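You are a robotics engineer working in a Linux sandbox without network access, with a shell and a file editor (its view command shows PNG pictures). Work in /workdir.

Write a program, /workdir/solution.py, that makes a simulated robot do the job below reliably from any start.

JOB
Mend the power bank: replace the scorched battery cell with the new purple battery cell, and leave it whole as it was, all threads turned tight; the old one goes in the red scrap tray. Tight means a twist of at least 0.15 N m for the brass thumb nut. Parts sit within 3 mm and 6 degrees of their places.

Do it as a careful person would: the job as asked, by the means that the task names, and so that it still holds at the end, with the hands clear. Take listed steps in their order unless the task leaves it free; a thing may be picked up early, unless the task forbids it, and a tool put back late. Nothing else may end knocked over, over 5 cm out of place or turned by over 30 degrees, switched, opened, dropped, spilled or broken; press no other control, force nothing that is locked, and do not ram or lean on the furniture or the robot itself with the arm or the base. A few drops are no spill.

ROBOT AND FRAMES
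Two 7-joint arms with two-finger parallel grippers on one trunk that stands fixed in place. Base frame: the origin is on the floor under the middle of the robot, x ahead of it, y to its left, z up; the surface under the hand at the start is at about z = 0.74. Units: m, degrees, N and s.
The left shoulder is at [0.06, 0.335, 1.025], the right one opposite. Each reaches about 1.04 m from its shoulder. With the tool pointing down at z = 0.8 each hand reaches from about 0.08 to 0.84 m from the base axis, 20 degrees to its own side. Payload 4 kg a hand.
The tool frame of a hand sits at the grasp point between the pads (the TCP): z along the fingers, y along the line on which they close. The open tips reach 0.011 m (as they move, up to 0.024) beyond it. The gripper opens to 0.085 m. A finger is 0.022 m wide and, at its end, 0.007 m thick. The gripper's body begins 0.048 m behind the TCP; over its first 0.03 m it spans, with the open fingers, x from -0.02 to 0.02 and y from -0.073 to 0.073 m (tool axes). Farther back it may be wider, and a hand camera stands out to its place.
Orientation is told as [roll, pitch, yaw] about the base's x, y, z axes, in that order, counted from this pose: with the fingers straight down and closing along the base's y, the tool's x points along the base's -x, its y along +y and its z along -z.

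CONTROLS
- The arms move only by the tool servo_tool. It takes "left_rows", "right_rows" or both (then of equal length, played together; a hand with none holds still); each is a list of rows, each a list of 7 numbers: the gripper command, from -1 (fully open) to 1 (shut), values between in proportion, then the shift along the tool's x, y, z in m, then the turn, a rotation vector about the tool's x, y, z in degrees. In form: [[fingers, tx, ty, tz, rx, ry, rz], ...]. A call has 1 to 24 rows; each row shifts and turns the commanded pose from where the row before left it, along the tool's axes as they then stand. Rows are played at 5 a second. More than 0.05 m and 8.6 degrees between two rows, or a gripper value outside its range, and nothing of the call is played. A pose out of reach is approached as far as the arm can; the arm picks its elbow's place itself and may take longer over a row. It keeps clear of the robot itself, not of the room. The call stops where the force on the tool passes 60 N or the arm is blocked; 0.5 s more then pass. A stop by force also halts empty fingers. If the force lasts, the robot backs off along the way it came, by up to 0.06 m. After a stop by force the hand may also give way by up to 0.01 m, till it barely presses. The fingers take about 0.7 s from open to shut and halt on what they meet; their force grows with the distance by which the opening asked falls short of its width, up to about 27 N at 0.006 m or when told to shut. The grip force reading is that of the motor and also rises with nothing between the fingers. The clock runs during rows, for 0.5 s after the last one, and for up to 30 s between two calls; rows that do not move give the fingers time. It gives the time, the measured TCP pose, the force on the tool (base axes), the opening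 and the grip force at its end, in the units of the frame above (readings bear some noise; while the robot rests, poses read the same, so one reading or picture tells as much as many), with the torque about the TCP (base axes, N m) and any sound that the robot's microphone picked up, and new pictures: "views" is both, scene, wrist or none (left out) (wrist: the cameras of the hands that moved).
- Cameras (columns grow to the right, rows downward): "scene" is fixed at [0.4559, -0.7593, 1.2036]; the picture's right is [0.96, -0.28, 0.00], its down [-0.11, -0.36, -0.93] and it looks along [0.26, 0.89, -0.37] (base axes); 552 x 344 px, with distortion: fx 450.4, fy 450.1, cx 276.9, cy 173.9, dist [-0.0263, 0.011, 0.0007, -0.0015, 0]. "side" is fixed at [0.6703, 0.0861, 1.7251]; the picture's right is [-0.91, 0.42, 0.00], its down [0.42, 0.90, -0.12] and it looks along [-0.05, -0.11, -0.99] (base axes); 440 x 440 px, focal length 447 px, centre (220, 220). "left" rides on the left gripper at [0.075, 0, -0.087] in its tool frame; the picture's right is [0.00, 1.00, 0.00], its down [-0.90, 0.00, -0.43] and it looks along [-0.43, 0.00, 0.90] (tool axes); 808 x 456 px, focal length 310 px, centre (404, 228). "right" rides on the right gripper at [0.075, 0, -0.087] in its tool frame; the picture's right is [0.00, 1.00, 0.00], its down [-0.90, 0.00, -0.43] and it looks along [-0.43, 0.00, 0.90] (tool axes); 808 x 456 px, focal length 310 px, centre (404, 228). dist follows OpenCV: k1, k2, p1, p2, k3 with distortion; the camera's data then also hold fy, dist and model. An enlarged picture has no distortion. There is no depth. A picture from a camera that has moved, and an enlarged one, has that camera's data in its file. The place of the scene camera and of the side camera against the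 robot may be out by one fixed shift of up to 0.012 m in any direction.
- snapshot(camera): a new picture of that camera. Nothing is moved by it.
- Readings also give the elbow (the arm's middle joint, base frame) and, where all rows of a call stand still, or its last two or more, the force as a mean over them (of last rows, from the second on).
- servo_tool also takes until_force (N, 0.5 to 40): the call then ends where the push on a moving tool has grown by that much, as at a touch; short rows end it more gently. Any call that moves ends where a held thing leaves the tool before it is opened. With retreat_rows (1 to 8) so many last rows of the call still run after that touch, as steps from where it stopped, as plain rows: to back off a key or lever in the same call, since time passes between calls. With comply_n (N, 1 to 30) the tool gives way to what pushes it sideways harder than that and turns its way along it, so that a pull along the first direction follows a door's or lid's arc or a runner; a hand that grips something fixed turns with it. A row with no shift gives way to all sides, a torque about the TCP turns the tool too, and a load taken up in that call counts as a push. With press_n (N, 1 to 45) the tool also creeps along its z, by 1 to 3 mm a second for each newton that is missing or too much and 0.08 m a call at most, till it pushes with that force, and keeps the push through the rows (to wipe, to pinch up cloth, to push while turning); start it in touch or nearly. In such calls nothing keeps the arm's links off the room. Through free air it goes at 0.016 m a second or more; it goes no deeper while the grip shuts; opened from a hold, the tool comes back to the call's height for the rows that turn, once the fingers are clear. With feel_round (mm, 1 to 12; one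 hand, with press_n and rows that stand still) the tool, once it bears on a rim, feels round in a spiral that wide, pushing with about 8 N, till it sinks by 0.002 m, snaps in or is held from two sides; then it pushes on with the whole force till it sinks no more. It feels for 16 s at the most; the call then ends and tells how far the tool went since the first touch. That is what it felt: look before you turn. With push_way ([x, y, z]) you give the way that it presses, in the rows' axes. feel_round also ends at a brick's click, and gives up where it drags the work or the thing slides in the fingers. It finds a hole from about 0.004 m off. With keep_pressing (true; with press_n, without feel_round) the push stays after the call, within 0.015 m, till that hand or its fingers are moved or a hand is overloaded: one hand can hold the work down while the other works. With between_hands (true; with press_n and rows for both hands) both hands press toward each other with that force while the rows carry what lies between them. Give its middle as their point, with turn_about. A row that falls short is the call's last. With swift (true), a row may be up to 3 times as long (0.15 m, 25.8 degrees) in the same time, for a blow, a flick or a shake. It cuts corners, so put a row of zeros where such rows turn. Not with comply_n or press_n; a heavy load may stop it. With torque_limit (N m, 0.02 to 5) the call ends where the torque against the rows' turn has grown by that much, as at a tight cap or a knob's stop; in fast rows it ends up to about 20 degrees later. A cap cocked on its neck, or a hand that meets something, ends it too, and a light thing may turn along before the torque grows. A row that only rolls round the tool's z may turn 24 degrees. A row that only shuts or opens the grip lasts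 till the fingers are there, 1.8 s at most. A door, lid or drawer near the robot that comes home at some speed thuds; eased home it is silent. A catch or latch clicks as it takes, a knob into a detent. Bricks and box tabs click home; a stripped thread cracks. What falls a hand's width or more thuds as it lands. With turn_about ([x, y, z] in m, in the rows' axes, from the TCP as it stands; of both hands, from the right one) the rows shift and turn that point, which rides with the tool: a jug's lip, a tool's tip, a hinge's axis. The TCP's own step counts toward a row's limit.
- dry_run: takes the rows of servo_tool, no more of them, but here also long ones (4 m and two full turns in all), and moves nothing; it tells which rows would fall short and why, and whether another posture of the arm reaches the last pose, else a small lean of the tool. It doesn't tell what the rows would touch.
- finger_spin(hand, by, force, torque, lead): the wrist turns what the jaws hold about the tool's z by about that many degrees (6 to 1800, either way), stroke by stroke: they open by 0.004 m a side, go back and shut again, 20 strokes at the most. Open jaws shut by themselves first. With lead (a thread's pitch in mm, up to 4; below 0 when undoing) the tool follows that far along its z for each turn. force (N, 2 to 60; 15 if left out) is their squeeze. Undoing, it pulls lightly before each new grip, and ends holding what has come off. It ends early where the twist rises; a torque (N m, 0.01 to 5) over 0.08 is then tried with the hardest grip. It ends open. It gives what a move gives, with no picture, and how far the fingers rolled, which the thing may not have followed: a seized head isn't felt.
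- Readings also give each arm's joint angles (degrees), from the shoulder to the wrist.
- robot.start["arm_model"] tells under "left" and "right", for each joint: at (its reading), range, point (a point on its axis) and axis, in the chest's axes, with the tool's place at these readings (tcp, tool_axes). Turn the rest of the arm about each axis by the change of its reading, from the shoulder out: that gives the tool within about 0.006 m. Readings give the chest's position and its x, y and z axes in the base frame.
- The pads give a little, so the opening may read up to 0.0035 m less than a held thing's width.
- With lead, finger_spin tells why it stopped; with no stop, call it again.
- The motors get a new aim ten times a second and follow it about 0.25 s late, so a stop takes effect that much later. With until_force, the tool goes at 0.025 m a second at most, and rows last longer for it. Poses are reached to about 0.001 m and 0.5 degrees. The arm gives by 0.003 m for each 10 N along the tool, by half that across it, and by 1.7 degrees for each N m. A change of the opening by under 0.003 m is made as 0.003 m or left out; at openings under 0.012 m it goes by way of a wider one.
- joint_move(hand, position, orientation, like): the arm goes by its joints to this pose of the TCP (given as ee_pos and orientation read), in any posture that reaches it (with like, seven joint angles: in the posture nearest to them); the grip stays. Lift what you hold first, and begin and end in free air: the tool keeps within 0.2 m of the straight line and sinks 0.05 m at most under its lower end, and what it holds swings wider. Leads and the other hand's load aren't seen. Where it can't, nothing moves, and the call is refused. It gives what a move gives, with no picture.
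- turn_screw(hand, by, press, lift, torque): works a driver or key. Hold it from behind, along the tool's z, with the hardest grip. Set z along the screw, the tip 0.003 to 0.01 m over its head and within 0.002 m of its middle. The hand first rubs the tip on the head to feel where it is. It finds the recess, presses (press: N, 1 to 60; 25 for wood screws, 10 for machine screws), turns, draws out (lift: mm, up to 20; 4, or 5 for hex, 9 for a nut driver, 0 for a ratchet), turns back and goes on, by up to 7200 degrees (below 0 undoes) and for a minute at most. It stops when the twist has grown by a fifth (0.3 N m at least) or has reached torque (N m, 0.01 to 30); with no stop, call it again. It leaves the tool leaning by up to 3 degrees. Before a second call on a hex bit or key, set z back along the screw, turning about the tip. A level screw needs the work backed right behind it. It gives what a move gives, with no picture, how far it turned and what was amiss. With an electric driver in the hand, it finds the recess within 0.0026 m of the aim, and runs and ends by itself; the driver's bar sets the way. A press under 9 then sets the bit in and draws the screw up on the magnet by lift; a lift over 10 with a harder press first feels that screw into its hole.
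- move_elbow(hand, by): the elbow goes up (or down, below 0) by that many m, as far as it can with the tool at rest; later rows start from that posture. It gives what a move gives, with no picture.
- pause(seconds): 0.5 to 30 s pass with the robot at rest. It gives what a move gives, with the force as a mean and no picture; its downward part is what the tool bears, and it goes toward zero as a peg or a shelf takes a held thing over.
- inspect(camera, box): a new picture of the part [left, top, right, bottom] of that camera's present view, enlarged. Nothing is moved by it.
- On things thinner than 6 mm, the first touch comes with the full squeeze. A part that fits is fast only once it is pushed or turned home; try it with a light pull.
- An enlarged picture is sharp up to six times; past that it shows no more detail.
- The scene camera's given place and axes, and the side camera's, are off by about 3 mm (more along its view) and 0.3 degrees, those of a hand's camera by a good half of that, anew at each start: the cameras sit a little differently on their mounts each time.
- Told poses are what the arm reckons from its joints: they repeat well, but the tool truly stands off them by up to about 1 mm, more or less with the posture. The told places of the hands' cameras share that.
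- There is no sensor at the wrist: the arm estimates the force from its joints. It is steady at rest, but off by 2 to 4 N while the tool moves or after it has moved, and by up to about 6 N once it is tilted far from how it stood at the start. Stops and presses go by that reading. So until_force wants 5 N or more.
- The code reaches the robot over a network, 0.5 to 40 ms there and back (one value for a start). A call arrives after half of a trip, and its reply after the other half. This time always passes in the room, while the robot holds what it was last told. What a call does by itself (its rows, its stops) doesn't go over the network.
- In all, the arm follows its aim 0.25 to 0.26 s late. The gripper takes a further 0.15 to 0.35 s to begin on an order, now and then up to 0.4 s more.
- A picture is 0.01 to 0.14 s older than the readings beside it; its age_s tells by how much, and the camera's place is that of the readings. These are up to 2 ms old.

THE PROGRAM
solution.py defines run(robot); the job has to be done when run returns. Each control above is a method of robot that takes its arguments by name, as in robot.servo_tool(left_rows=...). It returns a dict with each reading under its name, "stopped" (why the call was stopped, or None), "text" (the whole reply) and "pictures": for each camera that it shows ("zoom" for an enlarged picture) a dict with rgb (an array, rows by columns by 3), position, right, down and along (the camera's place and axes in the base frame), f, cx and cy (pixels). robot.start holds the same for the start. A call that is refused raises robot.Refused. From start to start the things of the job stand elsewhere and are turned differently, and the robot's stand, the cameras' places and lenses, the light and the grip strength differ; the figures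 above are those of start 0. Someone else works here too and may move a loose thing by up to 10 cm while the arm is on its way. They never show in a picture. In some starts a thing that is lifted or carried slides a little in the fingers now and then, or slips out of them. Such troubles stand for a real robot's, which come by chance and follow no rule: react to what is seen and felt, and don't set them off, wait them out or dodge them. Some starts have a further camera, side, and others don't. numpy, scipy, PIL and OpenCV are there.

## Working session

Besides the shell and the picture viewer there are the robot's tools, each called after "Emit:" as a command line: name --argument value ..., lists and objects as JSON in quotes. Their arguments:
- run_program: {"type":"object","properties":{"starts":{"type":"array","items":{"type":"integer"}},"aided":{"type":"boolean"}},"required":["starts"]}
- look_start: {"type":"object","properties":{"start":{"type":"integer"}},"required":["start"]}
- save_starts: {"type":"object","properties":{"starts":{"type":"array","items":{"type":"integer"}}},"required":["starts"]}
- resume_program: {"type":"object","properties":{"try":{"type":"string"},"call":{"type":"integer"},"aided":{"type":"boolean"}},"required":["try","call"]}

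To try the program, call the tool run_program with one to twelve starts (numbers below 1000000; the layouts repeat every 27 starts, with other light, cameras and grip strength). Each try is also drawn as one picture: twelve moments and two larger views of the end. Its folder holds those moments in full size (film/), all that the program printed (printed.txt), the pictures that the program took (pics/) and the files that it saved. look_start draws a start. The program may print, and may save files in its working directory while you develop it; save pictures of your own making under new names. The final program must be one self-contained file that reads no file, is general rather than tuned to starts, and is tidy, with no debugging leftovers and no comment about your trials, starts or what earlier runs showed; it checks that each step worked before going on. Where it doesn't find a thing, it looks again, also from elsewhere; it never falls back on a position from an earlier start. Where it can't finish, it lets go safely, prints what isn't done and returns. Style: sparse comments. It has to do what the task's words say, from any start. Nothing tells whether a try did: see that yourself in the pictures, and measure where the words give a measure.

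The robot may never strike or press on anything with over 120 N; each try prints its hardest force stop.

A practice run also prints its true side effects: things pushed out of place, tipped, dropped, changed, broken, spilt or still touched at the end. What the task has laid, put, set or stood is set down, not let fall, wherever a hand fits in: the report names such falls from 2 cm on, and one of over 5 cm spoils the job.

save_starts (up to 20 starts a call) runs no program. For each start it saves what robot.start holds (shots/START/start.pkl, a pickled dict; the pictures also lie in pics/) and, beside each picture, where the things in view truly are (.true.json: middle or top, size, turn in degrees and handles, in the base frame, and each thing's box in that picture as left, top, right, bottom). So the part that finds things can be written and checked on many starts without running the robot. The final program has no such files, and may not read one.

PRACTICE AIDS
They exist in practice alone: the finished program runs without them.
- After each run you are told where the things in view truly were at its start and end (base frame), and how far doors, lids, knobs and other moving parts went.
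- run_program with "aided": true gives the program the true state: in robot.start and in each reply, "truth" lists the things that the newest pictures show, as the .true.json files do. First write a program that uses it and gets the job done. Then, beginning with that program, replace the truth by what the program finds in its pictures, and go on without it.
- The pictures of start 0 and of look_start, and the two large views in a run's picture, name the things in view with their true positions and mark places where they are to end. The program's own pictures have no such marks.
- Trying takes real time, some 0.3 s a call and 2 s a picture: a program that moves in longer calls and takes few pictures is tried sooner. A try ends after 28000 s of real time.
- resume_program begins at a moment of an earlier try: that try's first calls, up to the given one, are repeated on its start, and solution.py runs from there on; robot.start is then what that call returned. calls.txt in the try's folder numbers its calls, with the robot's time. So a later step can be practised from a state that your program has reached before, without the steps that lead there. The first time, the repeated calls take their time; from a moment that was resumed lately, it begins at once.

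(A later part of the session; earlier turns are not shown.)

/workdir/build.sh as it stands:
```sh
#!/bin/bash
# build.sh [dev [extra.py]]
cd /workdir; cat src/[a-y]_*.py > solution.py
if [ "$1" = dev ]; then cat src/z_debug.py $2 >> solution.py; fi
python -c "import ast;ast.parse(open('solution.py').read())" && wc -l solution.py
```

```bash
cd /workdir && ./build.sh && wc -l solution.py && awk 'length>120' src/[a-j]_*.py | head; timeout 500 python fake.py 1 24 2>&1 | tail -30
```

```text
2182 solution.py
2182 solution.py
layout 1
   plan 1.4s 5 []
   no grip new cell
   grip new cell 7.0 left cost 3.6 yaw/lean 144 [-21.16  -29.125   0.   ] 28 0.1s
   grip new cell 7.0 left cost 3.6 yaw/lean 144 [-21.16  -29.125   0.   ] 28 0.1s
   grip new cell 6.4 right cost 2.4 yaw/lean 180 [ -0. -24.   0.] 28 0.0s
   grip new cell 6.4 right cost 2.4 yaw/lean 180 [ -0. -24.   0.] 28 0.0s
   grip new cell 6.4 right cost 2.4 yaw/lean 180 [ -0. -24.   0.] 28 0.0s
   time 885 pics 76 max stretch 0.729
layout 24
   plan 2.7s 5 []
   grip new cell 3.8 right cost 0.0 yaw/lean 161 [-0. -0.  0.] 28 0.0s
   grip new cell 3.8 right cost 0.0 yaw/lean 161 [-0. -0.  0.] 28 0.0s
   grip new cell 3.8 right cost 0.0 yaw/lean 161 [-0. -0.  0.] 28 0.0s
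   grip new cell 3.8 right cost 0.0 yaw/lean 161 [-0. -0.  0.] 28 0.0s
   time 867 pics 74 max stretch 0.730
```

Emit:
run_program --starts '[182,183,184,185,186,187,188,189,190,191,192,193]'

```text
start 182: the program ran to its end; ended at 1095 s after 616 calls; force stops 0; side effects: none; picture: runs/047_start182/film.png
truly, at the start (base frame, m): power bank cover middle [0.555, 0.11, 0.766], turned -90.0 degrees; purple battery cell middle [0.676, -0.101, 0.754], turned 127.0 degrees; brass thumb nut middle [0.555, 0.231, 0.79], turned -90.0 degrees; brass thumb nut middle [0.555, -0.011, 0.79], turned -90.0 degrees; red scrap tray inside top [0.57, 0.312, 0.749], turned 2.0 degrees; cell cradle middle [0.625, -0.09, 0.75], turned -90.0 degrees; red scrap tray middle [0.57, 0.312, 0.758], turned 2.0 degrees; power bank middle [0.555, 0.11, 0.77], turned -90.0 degrees; blue work mat middle [0.565, 0.11, 0.742], turned -90.0 degrees; power bank leaflet middle [0.9, -0.005, 0.873], turned -93.0 degrees
truly, at the end (base frame, m): power bank cover middle [0.554, 0.11, 0.766], turned -90.0 degrees; purple battery cell middle [0.555, 0.111, 0.758], turned -90.0 degrees; brass thumb nut middle [0.554, 0.232, 0.79], turned -59.0 degrees; brass thumb nut middle [0.555, -0.01, 0.79], turned -153.0 degrees; scorched battery cell middle [0.569, 0.312, 0.758], turned -178.0 degrees; red scrap tray inside top [0.57, 0.312, 0.749], turned 2.0 degrees; red scrap tray middle [0.57, 0.312, 0.758], turned 2.0 degrees; power bank middle [0.555, 0.111, 0.77], turned -90.0 degrees; blue work mat middle [0.565, 0.11, 0.742], turned -90.0 degrees; cell cradle middle [0.625, -0.09, 0.75], turned -90.0 degrees
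Setback: the board is not where it was
Setback: the nut first had to be brought clear
Done: the new cell is in, the bank is shut tight and the scorched cell lies in the tray.

start 183: the program ran to its end; ended at 1027 s after 571 calls; force stops 0; side effects: none; picture: runs/047_start183/film.png
truly, at the start (base frame, m): power bank cover middle [0.605, -0.04, 0.766], turned -90.0 degrees; purple battery cell middle [0.608, -0.24, 0.754], turned -70.0 degrees; brass thumb nut middle [0.605, 0.081, 0.79], turned -90.0 degrees; brass thumb nut middle [0.605, -0.161, 0.79], turned -90.0 degrees; red scrap tray inside top [0.687, 0.15, 0.749], turned -90.0 degrees; red scrap tray middle [0.687, 0.15, 0.758], turned -90.0 degrees; power bank middle [0.605, -0.04, 0.77], turned -90.0 degrees; blue work mat middle [0.615, -0.04, 0.742], turned -90.0 degrees; cell cradle middle [0.675, -0.24, 0.75], turned -90.0 degrees
truly, at the end (base frame, m): power bank cover middle [0.603, -0.041, 0.766], turned -90.0 degrees; purple battery cell middle [0.604, -0.04, 0.758], turned -90.0 degrees; brass thumb nut middle [0.605, 0.081, 0.79], turned 104.0 degrees; brass thumb nut middle [0.603, -0.161, 0.79], turned -163.0 degrees; scorched battery cell middle [0.69, 0.15, 0.758], turned -120.0 degrees; red scrap tray inside top [0.687, 0.15, 0.749], turned -90.0 degrees; cell cradle middle [0.675, -0.24, 0.75], turned -90.0 degrees; red scrap tray middle [0.687, 0.15, 0.758], turned -90.0 degrees
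Done: the new cell is in, the bank is shut tight and the scorched cell lies in the tray.

start 184: the program ran to its end; ended at 1090 s after 601 calls; force stops 0; side effects: none; picture: runs/047_start184/film.png
truly, at the start (base frame, m): power bank cover middle [0.655, -0.04, 0.766], turned -90.0 degrees; purple battery cell middle [0.837, -0.147, 0.749], turned 78.0 degrees; brass thumb nut middle [0.655, 0.081, 0.79], turned -90.0 degrees; brass thumb nut middle [0.655, -0.161, 0.79], turned -90.0 degrees; red scrap tray inside top [0.737, 0.15, 0.749], turned -90.0 degrees; power bank middle [0.655, -0.04, 0.77], turned -90.0 degrees; blue work mat middle [0.665, -0.04, 0.742], turned -90.0 degrees
truly, at the end (base frame, m): power bank cover middle [0.654, -0.04, 0.766], turned -90.0 degrees; purple battery cell middle [0.654, -0.039, 0.758], turned -91.0 degrees; brass thumb nut middle [0.655, 0.082, 0.79], turned 125.0 degrees; brass thumb nut middle [0.654, -0.16, 0.79], turned -144.0 degrees; scorched battery cell middle [0.738, 0.15, 0.758], turned -90.0 degrees; red scrap tray inside top [0.737, 0.15, 0.749], turned -90.0 degrees; cell cradle middle [0.725, -0.24, 0.75], turned -90.0 degrees
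truly, parts that move: brown carton back bottom flap turns from 90 (shut) to 0 (open) degrees: 0 at the start, 0 to 0 on the way, 0 at the end
Setback: the new cell is not where it was
Done: the new cell is in, the bank is shut tight and the scorched cell lies in the tray.

start 185: the program ran to its end; ended at 1142 s after 605 calls; force stops 0; side effects: none; picture: runs/047_start185/film.png
truly, at the start (base frame, m): power bank cover middle [0.655, 0.06, 0.766], turned -90.0 degrees; purple battery cell middle [0.79, -0.18, 0.754], turned 6.0 degrees; brass thumb nut middle [0.655, 0.181, 0.79], turned -90.0 degrees; brass thumb nut middle [0.655, -0.061, 0.79], turned -90.0 degrees; red scrap tray inside top [0.57, 0.181, 0.749], turned 84.0 degrees; red scrap tray middle [0.57, 0.181, 0.758], turned 84.0 degrees; power bank middle [0.655, 0.06, 0.77], turned -90.0 degrees; blue work mat middle [0.665, 0.06, 0.742], turned -90.0 degrees; cell cradle middle [0.725, -0.14, 0.75], turned -90.0 degrees
truly, at the end (base frame, m): power bank cover middle [0.653, 0.059, 0.766], turned -90.0 degrees; purple battery cell middle [0.653, 0.059, 0.758], turned -90.0 degrees; brass thumb nut middle [0.653, 0.18, 0.79], turned 91.0 degrees; brass thumb nut middle [0.652, -0.062, 0.79], turned -163.0 degrees; scorched battery cell middle [0.568, 0.178, 0.758], turned -126.0 degrees; red scrap tray inside top [0.57, 0.181, 0.749], turned 84.0 degrees; red scrap tray middle [0.57, 0.181, 0.758], turned 84.0 degrees
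truly, parts that move: brown carton right bottom flap turns from 90 (shut) to 0 (open) degrees: -0 at the start, -0 to -0 on the way, -0 at the end; brown carton back bottom flap turns from 90 (shut) to 0 (open) degrees: 0 at the start, 0 to 0 on the way, 0 at the end
Setback: the cover slipped from the fingers
Done: the new cell is in, the bank is shut tight and the scorched cell lies in the tray.

start 186: the program ran to its end; ended at 1072 s after 588 calls; force stops 0; side effects: none; picture: runs/047_start186/film.png
truly, at the start (base frame, m): power bank cover middle [0.705, -0.04, 0.766], turned -90.0 degrees; purple battery cell middle [0.693, -0.207, 0.754], turned 161.0 degrees; brass thumb nut middle [0.705, 0.081, 0.79], turned -90.0 degrees; brass thumb nut middle [0.705, -0.161, 0.79], turned -90.0 degrees; red scrap tray inside top [0.711, 0.179, 0.749], turned 52.0 degrees; red scrap tray middle [0.711, 0.179, 0.758], turned 52.0 degrees; power bank middle [0.705, -0.04, 0.77], turned -90.0 degrees; blue work mat middle [0.715, -0.04, 0.742], turned -90.0 degrees
truly, at the end (base frame, m): power bank cover middle [0.705, -0.037, 0.766], turned -89.0 degrees; purple battery cell middle [0.705, -0.038, 0.758], turned -89.0 degrees; brass thumb nut middle [0.704, 0.083, 0.79], turned 144.0 degrees; brass thumb nut middle [0.707, -0.159, 0.79], turned -146.0 degrees; scorched battery cell middle [0.71, 0.177, 0.758], turned -128.0 degrees; red scrap tray inside top [0.711, 0.179, 0.749], turned 52.0 degrees; red scrap tray middle [0.711, 0.179, 0.758], turned 52.0 degrees; cell cradle middle [0.776, -0.24, 0.75], turned -90.0 degrees
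Setback: the nut cannot be put down there
Done: the new cell is in, the bank is shut tight and the scorched cell lies in the tray.

start 187: the program ran to its end; ended at 1036 s after 567 calls; force stops 0; side effects: none; picture: runs/047_start187/film.png
truly, at the start (base frame, m): power bank cover middle [0.605, -0.09, 0.766], turned -90.0 degrees; purple battery cell middle [0.725, -0.237, 0.754], turned -70.0 degrees; brass thumb nut middle [0.605, 0.031, 0.79], turned -90.0 degrees; brass thumb nut middle [0.605, -0.211, 0.79], turned -90.0 degrees; red scrap tray inside top [0.687, 0.1, 0.749], turned -90.0 degrees; red scrap tray middle [0.687, 0.1, 0.758], turned -90.0 degrees; power bank middle [0.605, -0.09, 0.77], turned -90.0 degrees; blue work mat middle [0.615, -0.09, 0.742], turned -90.0 degrees; cell cradle middle [0.675, -0.29, 0.75], turned -90.0 degrees
truly, at the end (base frame, m): power bank cover middle [0.605, -0.09, 0.766], turned -90.0 degrees; purple battery cell middle [0.605, -0.09, 0.758], turned -90.0 degrees; brass thumb nut middle [0.605, 0.031, 0.79], turned 136.0 degrees; brass thumb nut middle [0.606, -0.211, 0.79], turned -140.0 degrees; scorched battery cell middle [0.689, 0.099, 0.758], turned 120.0 degrees; red scrap tray inside top [0.688, 0.1, 0.749], turned -90.0 degrees; cell cradle middle [0.676, -0.29, 0.75], turned -90.0 degrees; power bank middle [0.605, -0.09, 0.77], turned -90.0 degrees; blue work mat middle [0.616, -0.09, 0.742], turned -90.0 degrees
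Done: the new cell is in, the bank is shut tight and the scorched cell lies in the tray.

start 188: the program ran to its end; ended at 1098 s after 600 calls; force stops 0; side effects: none; picture: runs/047_start188/film.png
truly, at the start (base frame, m): power bank cover middle [0.555, -0.04, 0.766], turned -90.0 degrees; purple battery cell middle [0.705, -0.258, 0.752], turned 24.0 degrees; brass thumb nut middle [0.555, 0.081, 0.79], turned -90.0 degrees; brass thumb nut middle [0.555, -0.161, 0.79], turned -90.0 degrees; red scrap tray inside top [0.637, 0.15, 0.749], turned -90.0 degrees; power bank middle [0.555, -0.04, 0.77], turned -90.0 degrees; red scrap tray middle [0.637, 0.15, 0.758], turned -90.0 degrees; blue work mat middle [0.565, -0.04, 0.742], turned -90.0 degrees; cell cradle middle [0.625, -0.24, 0.75], turned -90.0 degrees
truly, at the end (base frame, m): power bank cover middle [0.552, -0.04, 0.766], turned -89.0 degrees; purple battery cell middle [0.552, -0.04, 0.758], turned -89.0 degrees; brass thumb nut middle [0.551, 0.081, 0.79], turned 126.0 degrees; brass thumb nut middle [0.554, -0.161, 0.79], turned -151.0 degrees; scorched battery cell middle [0.635, 0.154, 0.758], turned -120.0 degrees; red scrap tray inside top [0.637, 0.15, 0.749], turned -90.0 degrees; cell cradle middle [0.625, -0.24, 0.75], turned -90.0 degrees; red scrap tray middle [0.637, 0.15, 0.758], turned -90.0 degrees; power bank middle [0.552, -0.04, 0.77], turned -89.0 degrees
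Setback: the right arm was stopped: stopped in row 4 (right hand): the held thing left the tool; the commanded pose is now the measured one
Done: the new cell is in, the bank is shut tight and the scorched cell lies in the tray.

start 189: the program ran to its end; ended at 1082 s after 598 calls; force stops 0; side effects: none; picture: runs/047_start189/film.png
truly, at the start (base frame, m): power bank cover middle [0.655, -0.04, 0.766], turned -90.0 degrees; purple battery cell middle [0.851, -0.23, 0.749], turned -125.0 degrees; brass thumb nut middle [0.655, 0.081, 0.79], turned -90.0 degrees; brass thumb nut middle [0.655, -0.161, 0.79], turned -90.0 degrees; red scrap tray inside top [0.737, 0.15, 0.749], turned -90.0 degrees; red scrap tray middle [0.737, 0.15, 0.758], turned -90.0 degrees; power bank middle [0.655, -0.04, 0.77], turned -90.0 degrees; blue work mat middle [0.665, -0.04, 0.742], turned -90.0 degrees
truly, at the end (base frame, m): power bank cover middle [0.655, -0.039, 0.766], turned -90.0 degrees; purple battery cell middle [0.655, -0.039, 0.758], turned -90.0 degrees; brass thumb nut middle [0.655, 0.082, 0.79], turned 127.0 degrees; brass thumb nut middle [0.655, -0.16, 0.79], turned -138.0 degrees; scorched battery cell middle [0.738, 0.15, 0.758], turned -90.0 degrees; red scrap tray inside top [0.737, 0.15, 0.749], turned -90.0 degrees; cell cradle middle [0.725, -0.24, 0.75], turned -90.0 degrees
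Done: the new cell is in, the bank is shut tight and the scorched cell lies in the tray.

start 190: the program ran to its end; ended at 1097 s after 596 calls; force stops 0; side effects: none; picture: runs/047_start190/film.png
truly, at the start (base frame, m): power bank cover middle [0.705, 0.06, 0.766], turned -90.0 degrees; purple battery cell middle [0.834, -0.025, 0.754], turned 144.0 degrees; brass thumb nut middle [0.705, 0.181, 0.79], turned -90.0 degrees; brass thumb nut middle [0.705, -0.061, 0.79], turned -90.0 degrees; red scrap tray inside top [0.725, 0.275, 0.749], turned -77.0 degrees; red scrap tray middle [0.725, 0.275, 0.758], turned -77.0 degrees; power bank middle [0.705, 0.06, 0.77], turned -90.0 degrees; blue work mat middle [0.715, 0.06, 0.742], turned -90.0 degrees; cell cradle middle [0.775, -0.14, 0.75], turned -90.0 degrees
truly, at the end (base frame, m): power bank cover middle [0.706, 0.059, 0.766], turned -91.0 degrees; purple battery cell middle [0.706, 0.06, 0.758], turned -91.0 degrees; brass thumb nut middle [0.707, 0.181, 0.79], turned 45.0 degrees; brass thumb nut middle [0.705, -0.061, 0.79], turned -143.0 degrees; scorched battery cell middle [0.727, 0.276, 0.758], turned 133.0 degrees; red scrap tray inside top [0.725, 0.275, 0.749], turned -77.0 degrees; red scrap tray middle [0.725, 0.275, 0.758], turned -77.0 degrees
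Done: the new cell is in, the bank is shut tight and the scorched cell lies in the tray.

start 191: the program ran to its end; ended at 1017 s after 589 calls; force stops 0; side effects: none; picture: runs/047_start191/film.png
truly, at the start (base frame, m): power bank cover middle [0.605, 0.11, 0.766], turned -90.0 degrees; purple battery cell middle [0.68, 0.021, 0.754], turned 147.0 degrees; brass thumb nut middle [0.605, 0.231, 0.79], turned -90.0 degrees; brass thumb nut middle [0.605, -0.011, 0.79], turned -90.0 degrees; red scrap tray inside top [0.703, 0.202, 0.749], turned 68.0 degrees; cell cradle middle [0.675, -0.09, 0.75], turned -90.0 degrees; power bank middle [0.605, 0.11, 0.77], turned -90.0 degrees; blue work mat middle [0.615, 0.11, 0.742], turned -90.0 degrees; red scrap tray middle [0.703, 0.202, 0.758], turned 68.0 degrees
truly, at the end (base frame, m): power bank cover middle [0.606, 0.107, 0.766], turned -90.0 degrees; purple battery cell middle [0.606, 0.108, 0.758], turned -90.0 degrees; brass thumb nut middle [0.606, 0.229, 0.79], turned -153.0 degrees; brass thumb nut middle [0.606, -0.013, 0.79], turned -147.0 degrees; scorched battery cell middle [0.7, 0.201, 0.758], turned -142.0 degrees; red scrap tray inside top [0.703, 0.202, 0.749], turned 68.0 degrees; red scrap tray middle [0.703, 0.202, 0.758], turned 68.0 degrees; power bank middle [0.606, 0.108, 0.77], turned -90.0 degrees; blue work mat middle [0.615, 0.11, 0.742], turned -90.0 degrees
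Done: the new cell is in, the bank is shut tight and the scorched cell lies in the tray.

start 192: the program ran to its end; ended at 1098 s after 601 calls; force stops 0; side effects: none; picture: runs/047_start192/film.png
truly, at the start (base frame, m): power bank cover middle [0.655, 0.06, 0.766], turned -90.0 degrees; purple battery cell middle [0.649, -0.165, 0.754], turned -12.0 degrees; brass thumb nut middle [0.655, 0.181, 0.79], turned -90.0 degrees; brass thumb nut middle [0.655, -0.061, 0.79], turned -90.0 degrees; red scrap tray inside top [0.642, 0.269, 0.749], turned 179.0 degrees; red scrap tray middle [0.642, 0.269, 0.758], turned 179.0 degrees; power bank middle [0.655, 0.06, 0.77], turned -90.0 degrees; cell cradle middle [0.725, -0.14, 0.75], turned -90.0 degrees; blue work mat middle [0.665, 0.06, 0.742], turned -90.0 degrees
truly, at the end (base frame, m): power bank cover middle [0.654, 0.059, 0.766], turned -90.0 degrees; purple battery cell middle [0.655, 0.059, 0.758], turned -90.0 degrees; brass thumb nut middle [0.655, 0.18, 0.79], turned 12.0 degrees; brass thumb nut middle [0.655, -0.062, 0.79], turned 83.0 degrees; scorched battery cell middle [0.64, 0.269, 0.758], turned 179.0 degrees; red scrap tray inside top [0.643, 0.269, 0.749], turned 179.0 degrees; red scrap tray middle [0.643, 0.269, 0.758], turned 179.0 degrees; cell cradle middle [0.726, -0.14, 0.75], turned -90.0 degrees
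Done: the new cell is in, the bank is shut tight and the scorched cell lies in the tray.

start 193: the program ran to its end; ended at 1131 s after 613 calls; force stops 0; side effects: none; picture: runs/047_start193/film.png
truly, at the start (base frame, m): power bank cover middle [0.655, -0.04, 0.766], turned -90.0 degrees; purple battery cell middle [0.786, -0.152, 0.754], turned 77.0 degrees; brass thumb nut middle [0.655, 0.081, 0.79], turned -90.0 degrees; brass thumb nut middle [0.655, -0.161, 0.79], turned -90.0 degrees; red scrap tray inside top [0.737, 0.15, 0.749], turned -90.0 degrees; cell cradle middle [0.725, -0.24, 0.75], turned -90.0 degrees; power bank middle [0.655, -0.04, 0.77], turned -90.0 degrees; blue work mat middle [0.665, -0.04, 0.742], turned -90.0 degrees; red scrap tray middle [0.737, 0.15, 0.758], turned -90.0 degrees
truly, at the end (base frame, m): power bank cover middle [0.655, -0.04, 0.766], turned -89.0 degrees; purple battery cell middle [0.655, -0.039, 0.758], turned -89.0 degrees; brass thumb nut middle [0.654, 0.082, 0.79], turned 128.0 degrees; brass thumb nut middle [0.656, -0.16, 0.79], turned -153.0 degrees; scorched battery cell middle [0.734, 0.145, 0.758], turned -60.0 degrees; red scrap tray inside top [0.738, 0.15, 0.749], turned -90.0 degrees; cell cradle middle [0.726, -0.24, 0.75], turned -90.0 degrees; red scrap tray middle [0.738, 0.15, 0.758], turned -90.0 degrees
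Setback: the right arm was stopped: stopped in row 2 (right hand): the held thing left the tool; the commanded pose is now the measured one
Done: the new cell is in, the bank is shut tight and the scorched cell lies in the tray.
```

```bash
cd /workdir && cp solution.py old/solution_047.py && rm -rf old/src_047 && cp -r src old/src_047 && ls runs/047_start192 runs/047_start192/film && tail -5 runs/047_start192/calls.txt && wc -l src/*.py
```

```text
runs/047_start192:
calls.txt
film
film.png
pics
printed.txt
solution.py

runs/047_start192/film:
00_0s.png
01_29s.png
02_91s.png
03_118s.png
04_176s.png
05_247s.png
06_377s.png
07_469s.png
08_642s.png
09_793s.png
10_1028s.png
11_1098s.png
597 1089.7 s servo_tool
598 1090.6 s servo_tool
599 1091.9 s servo_tool
600 1094.5 s servo_tool
601 1098.0 s servo_tool
   110 src/a_geom.py
   150 src/b_shape.py
   216 src/c_parts.py
   256 src/d_view.py
   212 src/e_hand.py
   146 src/f_things.py
   298 src/g_bench.py
   204 src/h_handling.py
   227 src/i_rescue.py
   363 src/j_job.py
    97 src/z_debug.py
  2279 total
```

View /workdir/runs/047_start192/film.png

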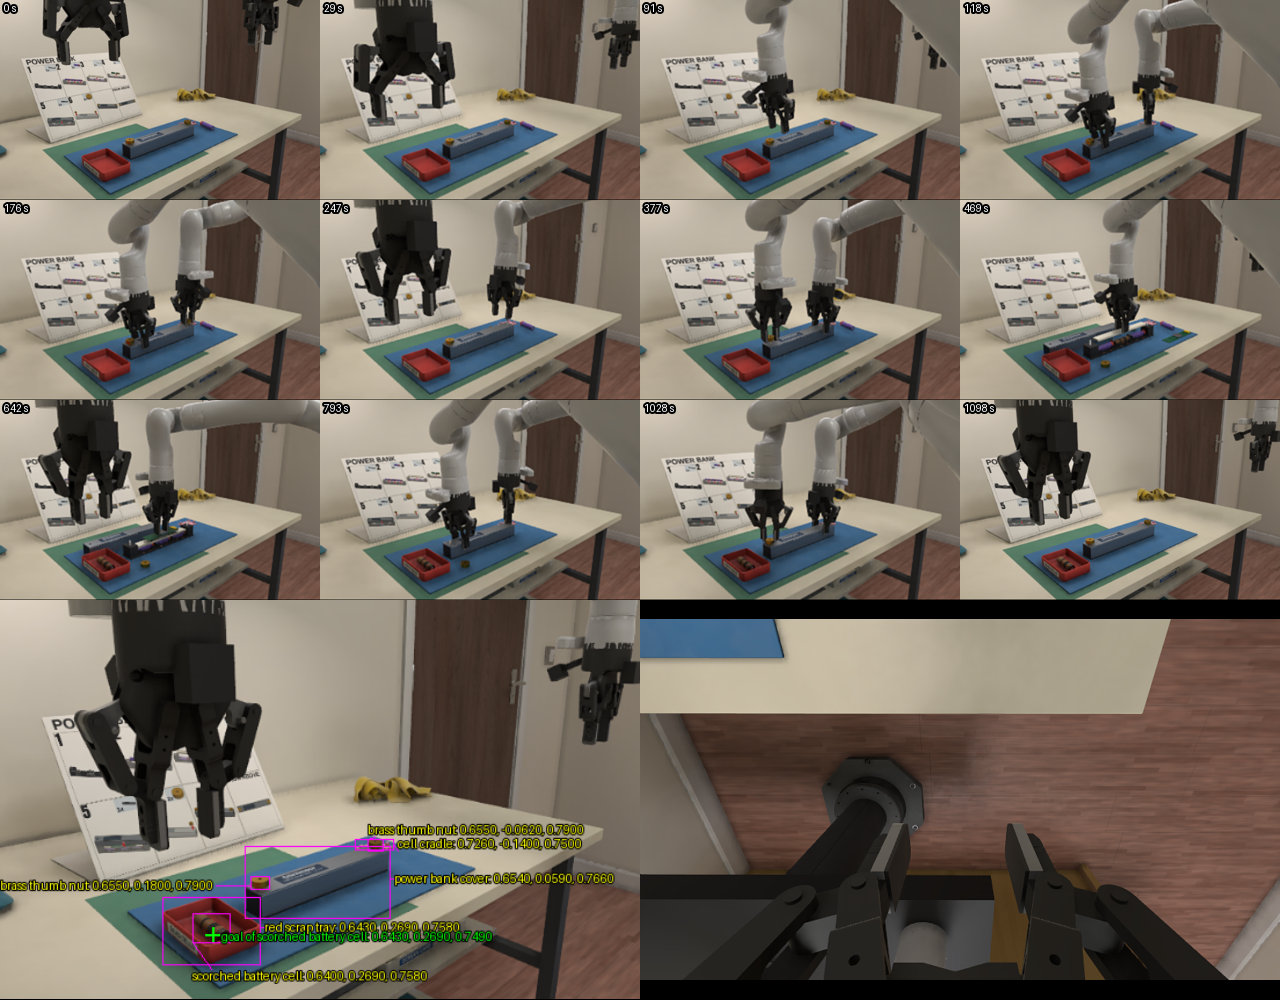

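```bash
cd /workdir && cat src/j_job.py
```

```text
# ---------------------------------------------------------------- the job

STROKE = 300
ON_CLIPS = 7


class Job(Rescue):
    def get_ready(self):
        for hand in self.hands:
            self.straighten(hand)
        for hand in self.hands:
            for x, y in ((0.7, 0.2), (0.75, 0.1), (0.65, 0.3), (0.75, 0.35)):
                self.travel(hand, tool_pose((x, y * hand.side, 1.0), 180, np.radians(-25) * Y))
                if hand.calibrate():
                    break
        for thing in (self.mat, self.bank, self.tray, self.new_cell):
            self.find(thing)
        self.find(self.cradle, needed=False)

    def covered(self, thing):
        """Whether the loose cover lies over a thing."""
        cover = self.cover
        half = 0.02 if self.lies_flat(cover) else 0.035
        place = (inv(levelled(cover.pose)) @ thing.pose)[:2, 3]
        return thing is not cover and not cover.seated and (np.abs(place) < (half, 0.14)).all()

    def review(self):
        """See where everything is now."""
        self.last_survey = None
        things = [t for t in (self.bank, self.tray, self.cradle, *self.parts) if t.pose is not None and not t.seated]
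        fallen = [t for t in things if t in self.parts
                  and (t.astray or tilt_of(t.pose) > FLAT or not self.lies_flat(t))]
        view = self.survey(self.mat.pose[:3, 3])[1]
        missing = [t for t in things if t not in fallen and self.sight(t, [view]) is None]
        for part in fallen:
            self.retrieve(part)
        for thing in missing:
            if not self.covered(thing) and self.sight(thing, [view]) is None:
                self.find(thing, needed=thing is not self.cradle)
        self.spots, self.blocked = {}, []

    def put_in_order(self):
        for _ in range(9):
            self.review()
            awry = [part for part in self.parts if not self.lies_flat(part)]
            if not awry:
                return
            if not any(self.set_right(part) for part in awry):
                break
        raise Failed(f"the {awry[0].name} cannot be laid straight")

    def recover(self):
        for hand in self.hands:
            if not hand.load:
                self.let_go(hand)
        for hand in self.hands:
            if hand.load:
                self.put_away(hand)
        if self.new_cell.pose is not None:
            self.put_in_order()

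    # ------------------------------------------------------------ nuts

    def hold_nut(self, nut):
        """One hand steadies the bank by its cover, the other grips the nut."""
        worker = self.worker_for(nut)
        self.close_on(self.cover, [Grip(0.1 * abs(lean + 5), worker.other,
                                        self.cover.tool(180 - 90 * worker.side, lean, along=-85 * worker.side),
                                        self.cover.width, self.cover.opening) for lean in (0, -5, -10)])
        worker.other.bracing = True
        return self.close_on(nut, nut.grips([worker]))

    def regrip(self, hand, nut, stroke):
        """Take the nut anew, with the wrist wound back for a stroke of twice that many degrees."""
        hand.open(nut.opening)
        hand.twirl(hand.yaw() - hand.easy_yaw - stroke)
        hand.shut()

    def run_nut(self, hand, nut, turns):
        """Turn the nut along the free part of its thread in long strokes, clockwise above 0."""
        way, left = np.sign(turns), 360 * abs(turns)
        while left > 1:
            stroke = min(left, STROKE / 2 + way * (hand.yaw() - hand.easy_yaw))
            hand.twirl(way * stroke, PITCH)
            left -= stroke
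            self.regrip(hand, nut, way * (STROKE / 2 if way > 0 else min(STROKE / 2, left)))

    def tighten(self, hand, nut):
        """Turn in small steps till the nut is tight. Returns whether it is.

        The twist reading is rough, so the main sign is that the fingers ride over the nut's ribs, at 0.2 N m or more.
        """
        twists, ribs = [], 0
        for _ in range(4):
            gaps = []
            for _ in range(STROKE // 8):
                hand.twirl(8, PITCH)
                twists.append(hand.torque)
                if hand.gap > min(gaps, default=hand.gap) + 0.55:
                    ribs, gaps = ribs + 1, []
                gaps.append(hand.gap)
                if ribs == 3 or np.mean(twists[-4:]) > np.mean(twists[:8]) + 0.42:
                    return True
            self.regrip(hand, nut, STROKE / 2)
        return False

    def comes_off(self, hand):
        """Lift the gripped nut. One that is still on its thread takes the bank and the steadying hand up with it."""
        def steadying_pose():
            hand.other.call("pause", seconds=0.5)
            return hand.other.pose

        start, before = hand.aim, steadying_pose()
        if not hand.feel(raised(start, 14), 12) and height_over(steadying_pose(), before) < 0.7:
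            return True
        hand.move(start, stride=3)
        return False

    def nut_height(self, nut):
        """How high (mm) a nut stands over the cover, felt with the shut fingertips."""
        hand = self.worker_for(nut)
        tool = tips_on(self.bank.pose @ shift(y=nut.seat[1, 3] / MM, z=NUT_Z + NUT_HEIGHT), hand.yaw(), 0, 0)
        if not hand.other.bracing:
            self.travel(hand, raised(tool, 20))
        hand.move(raised(tool, 20))
        hand.shut()
        height = hand.lower(tool)
        hand.rise(20)
        hand.open(nut.opening)
        return height

    def unscrew(self, nut):
        if not nut.seated:
            return self.take_off(nut)
        if not self.spots:
            self.plan_places()
        thread = THREAD_LENGTH - (0 if nut.untouched else self.nut_height(nut))
        grip = self.hold_nut(nut)
        hand, nut.untouched, nut.binds = grip.hand, False, False
        if thread > 2:
            self.run_nut(hand, nut, 0.8 - thread / PITCH)
            hand.call("finger_spin", hand=hand.name, by=-720, force=30, lead=-PITCH)
            hand.shut()
        else:
            self.run_nut(hand, nut, -0.8 - max(0, thread) / PITCH)
        if not self.comes_off(hand):
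            raise Setback("the nut does not come off")
        hand.take(nut, grip)
        self.let_go(hand.other)
        self.park(hand)

    def screw_on(self, nut):
        def seat(height):
            nut.seat = shift(y=nut.seat[1, 3] / MM, z=NUT_Z + height) @ turn(Z, yaw_of(inv(self.bank.pose) @ nut.pose))
            return self.bank.pose @ nut.seat

        if nut.seated and nut.binds:
            self.unscrew(nut)
        if nut.seated:
            height, margin = self.nut_height(nut), 1.3
            nut.pose = seat(height)
        else:
            height, margin = THREAD_LENGTH, 0.55
            self.leave_seated(self.bring_home(nut, lambda: seat(height))[0])
        hand = self.hold_nut(nut).hand
        self.run_nut(hand, nut, max(0, height / PITCH - margin))
        tight = self.tighten(hand, nut)
        hand.open(nut.opening)
        nut.pose = seat(0)
        nut.binds = self.nut_height(nut) > 1.8 or not tight
        self.let_go(hand)
        self.let_go(hand.other)
        if nut.binds:
            raise Setback("the nut does not draw down tight")

    # ------------------------------------------------------------ cover, board and retainer

    def take_off(self, part):
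        if part.seated and not self.spots:
            self.plan_places()
        skin = apply(inv(self.bank.pose) @ part.pose, part.shape.skin())
        if part.seated or self.bank.outline().gap_to(skin).min() < 12 * MM:
            grips = part.grips(self.hands)
            if part in self.spots:
                grips = [g for g in grips if g.hand.can_work_at(self.spots[part][0] @ g.tool)] or grips
            was_seated = part.seated
            hand = self.pick(part, grips)
            if was_seated:
                hand.rise(part.travel + 2, stride=5)
            self.park(hand)

    def put_on(self, part):
        if not part.seated:
            hand = self.bring_home(part)[0]
            self.leave_seated(hand)
            self.check_seat(part, hand)

    # ------------------------------------------------------------ cells

    def find_scorched_cell(self):
        hand, view = self.survey(self.bank.pose[:3, 3], 0.2)
        self.expect(self.bank, [view])
        wrapper = np.array([(x, y, CELL_Z + 7) for x in (-4, -2, 2, 4) for y in range(-18, 19, 3)]) * MM
        purple = [view.share("purple", apply(self.bank.pose @ shift(y=slot), wrapper)) for slot in SLOTS]
        if sorted(purple)[1] < 2 * min(purple) + 0.2:
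            raise Setback("no cell stands out as scorched")
        slot = SLOTS[np.argmin(purple)]
        self.filled = tuple(s for s in SLOTS if s != slot)
        self.bank.shape = base_shape(self.filled)
        marks = [np.array([(MARK_X, slot + k * MARK_Y + y, MARK_Z) for y in (-1.5, 0, 1.5)]) * MM for k in (-1, 1)]
        red = [view.share("red", apply(self.bank.pose, mark)) for mark in marks]
        self.old_cell.seat = shift(y=slot, z=CELL_Z)
        self.new_cell.seat = self.old_cell.seat @ turn(Z, 180 * (red[1] > red[0] + 0.5)) @ shift(y=0.1)
        self.old_cell.seated = True
        self.place_bank(self.bank.pose)

    def press_bank(self, hand):
        """Hold the bank down by its rim, with the fingers astride the cell next to the scorched one."""
        def tool():
            rim = self.bank.pose @ shift(y=self.old_cell.seat[1, 3] / MM + 55 * hand.side, z=PLATE_Z)
            return tips_on(rim, 180 - 90 * hand.side, 42, 29)

        hand.open(29)
        self.travel(hand, raised(tool(), HOVER))
        self.expect(self.bank, [hand.look()])
        hand.settle(raised(tool(), 22))
        if hand.lower(tool()) > 4:
            raise Setback("the fingers do not get down to the bank's rim")
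        hand.rise(-9, stride=2)
        hand.bracing = True

    def in_slot(self, cell):
        """Whether the clips may have hold of a cell."""
        T = inv(self.bank.pose @ cell.seat) @ cell.pose
        return (np.abs(T[:3, 3]) < (0.005, 0.012, 0.014)).all() and abs(T[1, 1]) > 0.93

    def pull_cell(self, cell):
        hand = self.right if cell.seat[1, 3] < -0.01 else self.left
        self.retire(hand)
        self.press_bank(hand.other)
        yaw = 180 + 90 * hand.side * np.sign((inv(self.bank.pose) @ cell.pose)[1, 1])
        self.pick(cell, [Grip(0.1 * abs(lean), hand, cell.tool(yaw, lean), cell.width, cell.opening)
                         for lean in (-6, -12, -18)])
        try:
            hand.rise(cell.travel + 3, stride=2.5)
        except Setback:
            hand.open(cell.opening)
            cell.astray = True
            raise
        self.let_go(hand.other)
        self.retire(hand.other)
        return hand

    def place_in_tray(self, grip):
        """The best pose for the scorched cell in the tray, or None."""
        cell, best = self.old_cell, (0, None)
        for y, yaw, roll in itertools.product((0, -10, 10, -18, 18), range(0, 360, 15), (0, -7, 7, -14, 14)):
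            T = self.tray.pose @ shift(y=y, z=4 + cell.rest_z) @ turn(Z, yaw) @ turn(Y, roll)
            tool = T @ grip.tool
            if grip.hand.can_work_at(tool):
                points = np.vstack([apply(T, cell.shape.skin()), apply(tool, hand_points(grip.opening))])
                gap = self.room(points, cell)
                merit = min(gap, 8) - 0.1 * abs(roll) - 0.02 * abs(y) - 0.004 * abs(attitude(tool)[0] - 180)
                best = max(best, (merit, T), key=lambda b: b[0])
        return best[1]

    def scrap_cell(self):
        cell = self.old_cell
        if cell.seated or (np.abs((inv(self.tray.pose) @ cell.pose)[:3, 3]) > (0.03, 0.05, 0.02)).any():
            self.carry_to_tray(cell)
        self.parts.remove(cell)

    def carry_to_tray(self, cell):
        grips = [g for g in cell.grips(self.hands, (0, -12, 12)) if self.place_in_tray(g) is not None]
        if self.in_slot(cell):
            hand = self.pull_cell(cell)
        else:
            hand = self.pick(cell, grips if self.choose_grip(cell, grips)[0] > 0 else cell.awkward_grips(self.hands))
        T = self.place_in_tray(hand.grip._replace(tool=inv(hand.held)))
        if T is None:
            self.park(hand, grips)
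            raise Setback("the scorched cell needs another grip to reach the tray")
        self.travel(hand, raised(T @ inv(hand.held), 45))
        self.expect(self.tray, [hand.look()])
        T = self.place_in_tray(hand.grip._replace(tool=inv(hand.held)))
        if T is None:
            raise Setback("the tray is out of reach")
        self.set_down(hand, T)

    def press_cell(self, hand, tool):
        """Press the cell into its clips with the shut fingertips. Returns whether it is felt to be down."""
        yaw, lean = attitude(tool)[0] - yaw_of(self.bank.pose), np.degrees(np.arcsin(tool[2, 0]))
        top = tips_on(self.bank.pose @ shift(y=self.new_cell.seat[1, 3] / MM, z=CELL_Z + CELL_RADIUS), yaw, lean, 0)
        hand.move(raised(top, 20))
        hand.shut()
        down = any(hand.lower(top, force) < 2.2 for force in (25, 40))
        hand.rise(HOVER - 10)
        hand.open(self.new_cell.opening)
        return down

    def load_cell(self):
        cell = self.new_cell
        if not cell.seated:
            if self.in_slot(cell):
                self.park(self.pull_cell(cell))
            elif self.on_bank(cell.pose):
                self.park(self.pick(cell, cell.awkward_grips(self.hands)))
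            hand, tool = self.bring_home(cell, resting=ON_CLIPS)
            hand.lower(tool, 14)
            self.leave_seated(hand)
            self.check_seat(cell, hand, self.press_cell(hand, tool))

    # ------------------------------------------------------------ the whole

    def steps(self):
        inner = [self.cover, self.board, self.retainer]
        return [("look round", self.get_ready),
                *[("take a nut off", functools.partial(self.unscrew, nut)) for nut in self.nuts],
                *[(f"take the {p.name} off", functools.partial(self.take_off, p)) for p in inner],
                ("find the scorched cell", self.find_scorched_cell),
                ("put the scorched cell in the tray", self.scrap_cell),
                ("put the new cell in", self.load_cell),
                *[(f"put the {p.name} back", functools.partial(self.put_on, p)) for p in inner[::-1]],
                *[("screw a nut on tight", functools.partial(self.screw_on, nut)) for nut in self.nuts]]

    def attempt(self, step):
        for tried in range(8):
            try:
                if tried:
                    self.recover()
                return step()
            except Setback as setback:
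                print("Setback:", setback)
        raise Failed("too many setbacks")

    def stand_back(self):
        """Put down what is held and take the hands away."""
        for hand in sorted(self.hands, key=lambda h: h.load is not None):
            try:
                if hand.load:
                    self.put_away(hand)
            except (Setback, Failed):
                hand.feel(raised(hand.aim, -250))
            self.let_go(hand)
            self.retire(hand)


def run(robot):
    job = Job(robot)
    steps = job.steps()
    try:
        while steps:
            job.attempt(steps[0][1])
            steps.pop(0)
        print("Done: the new cell is in, the bank is shut tight and the scorched cell lies in the tray.")
    except Exception as reason:
        print(f"Stopped: {reason}. Not done:", "; ".join(name for name, _ in steps))
    try:
        job.stand_back()
    except Setback as setback:
        print("The hands may not be clear:", setback)
```

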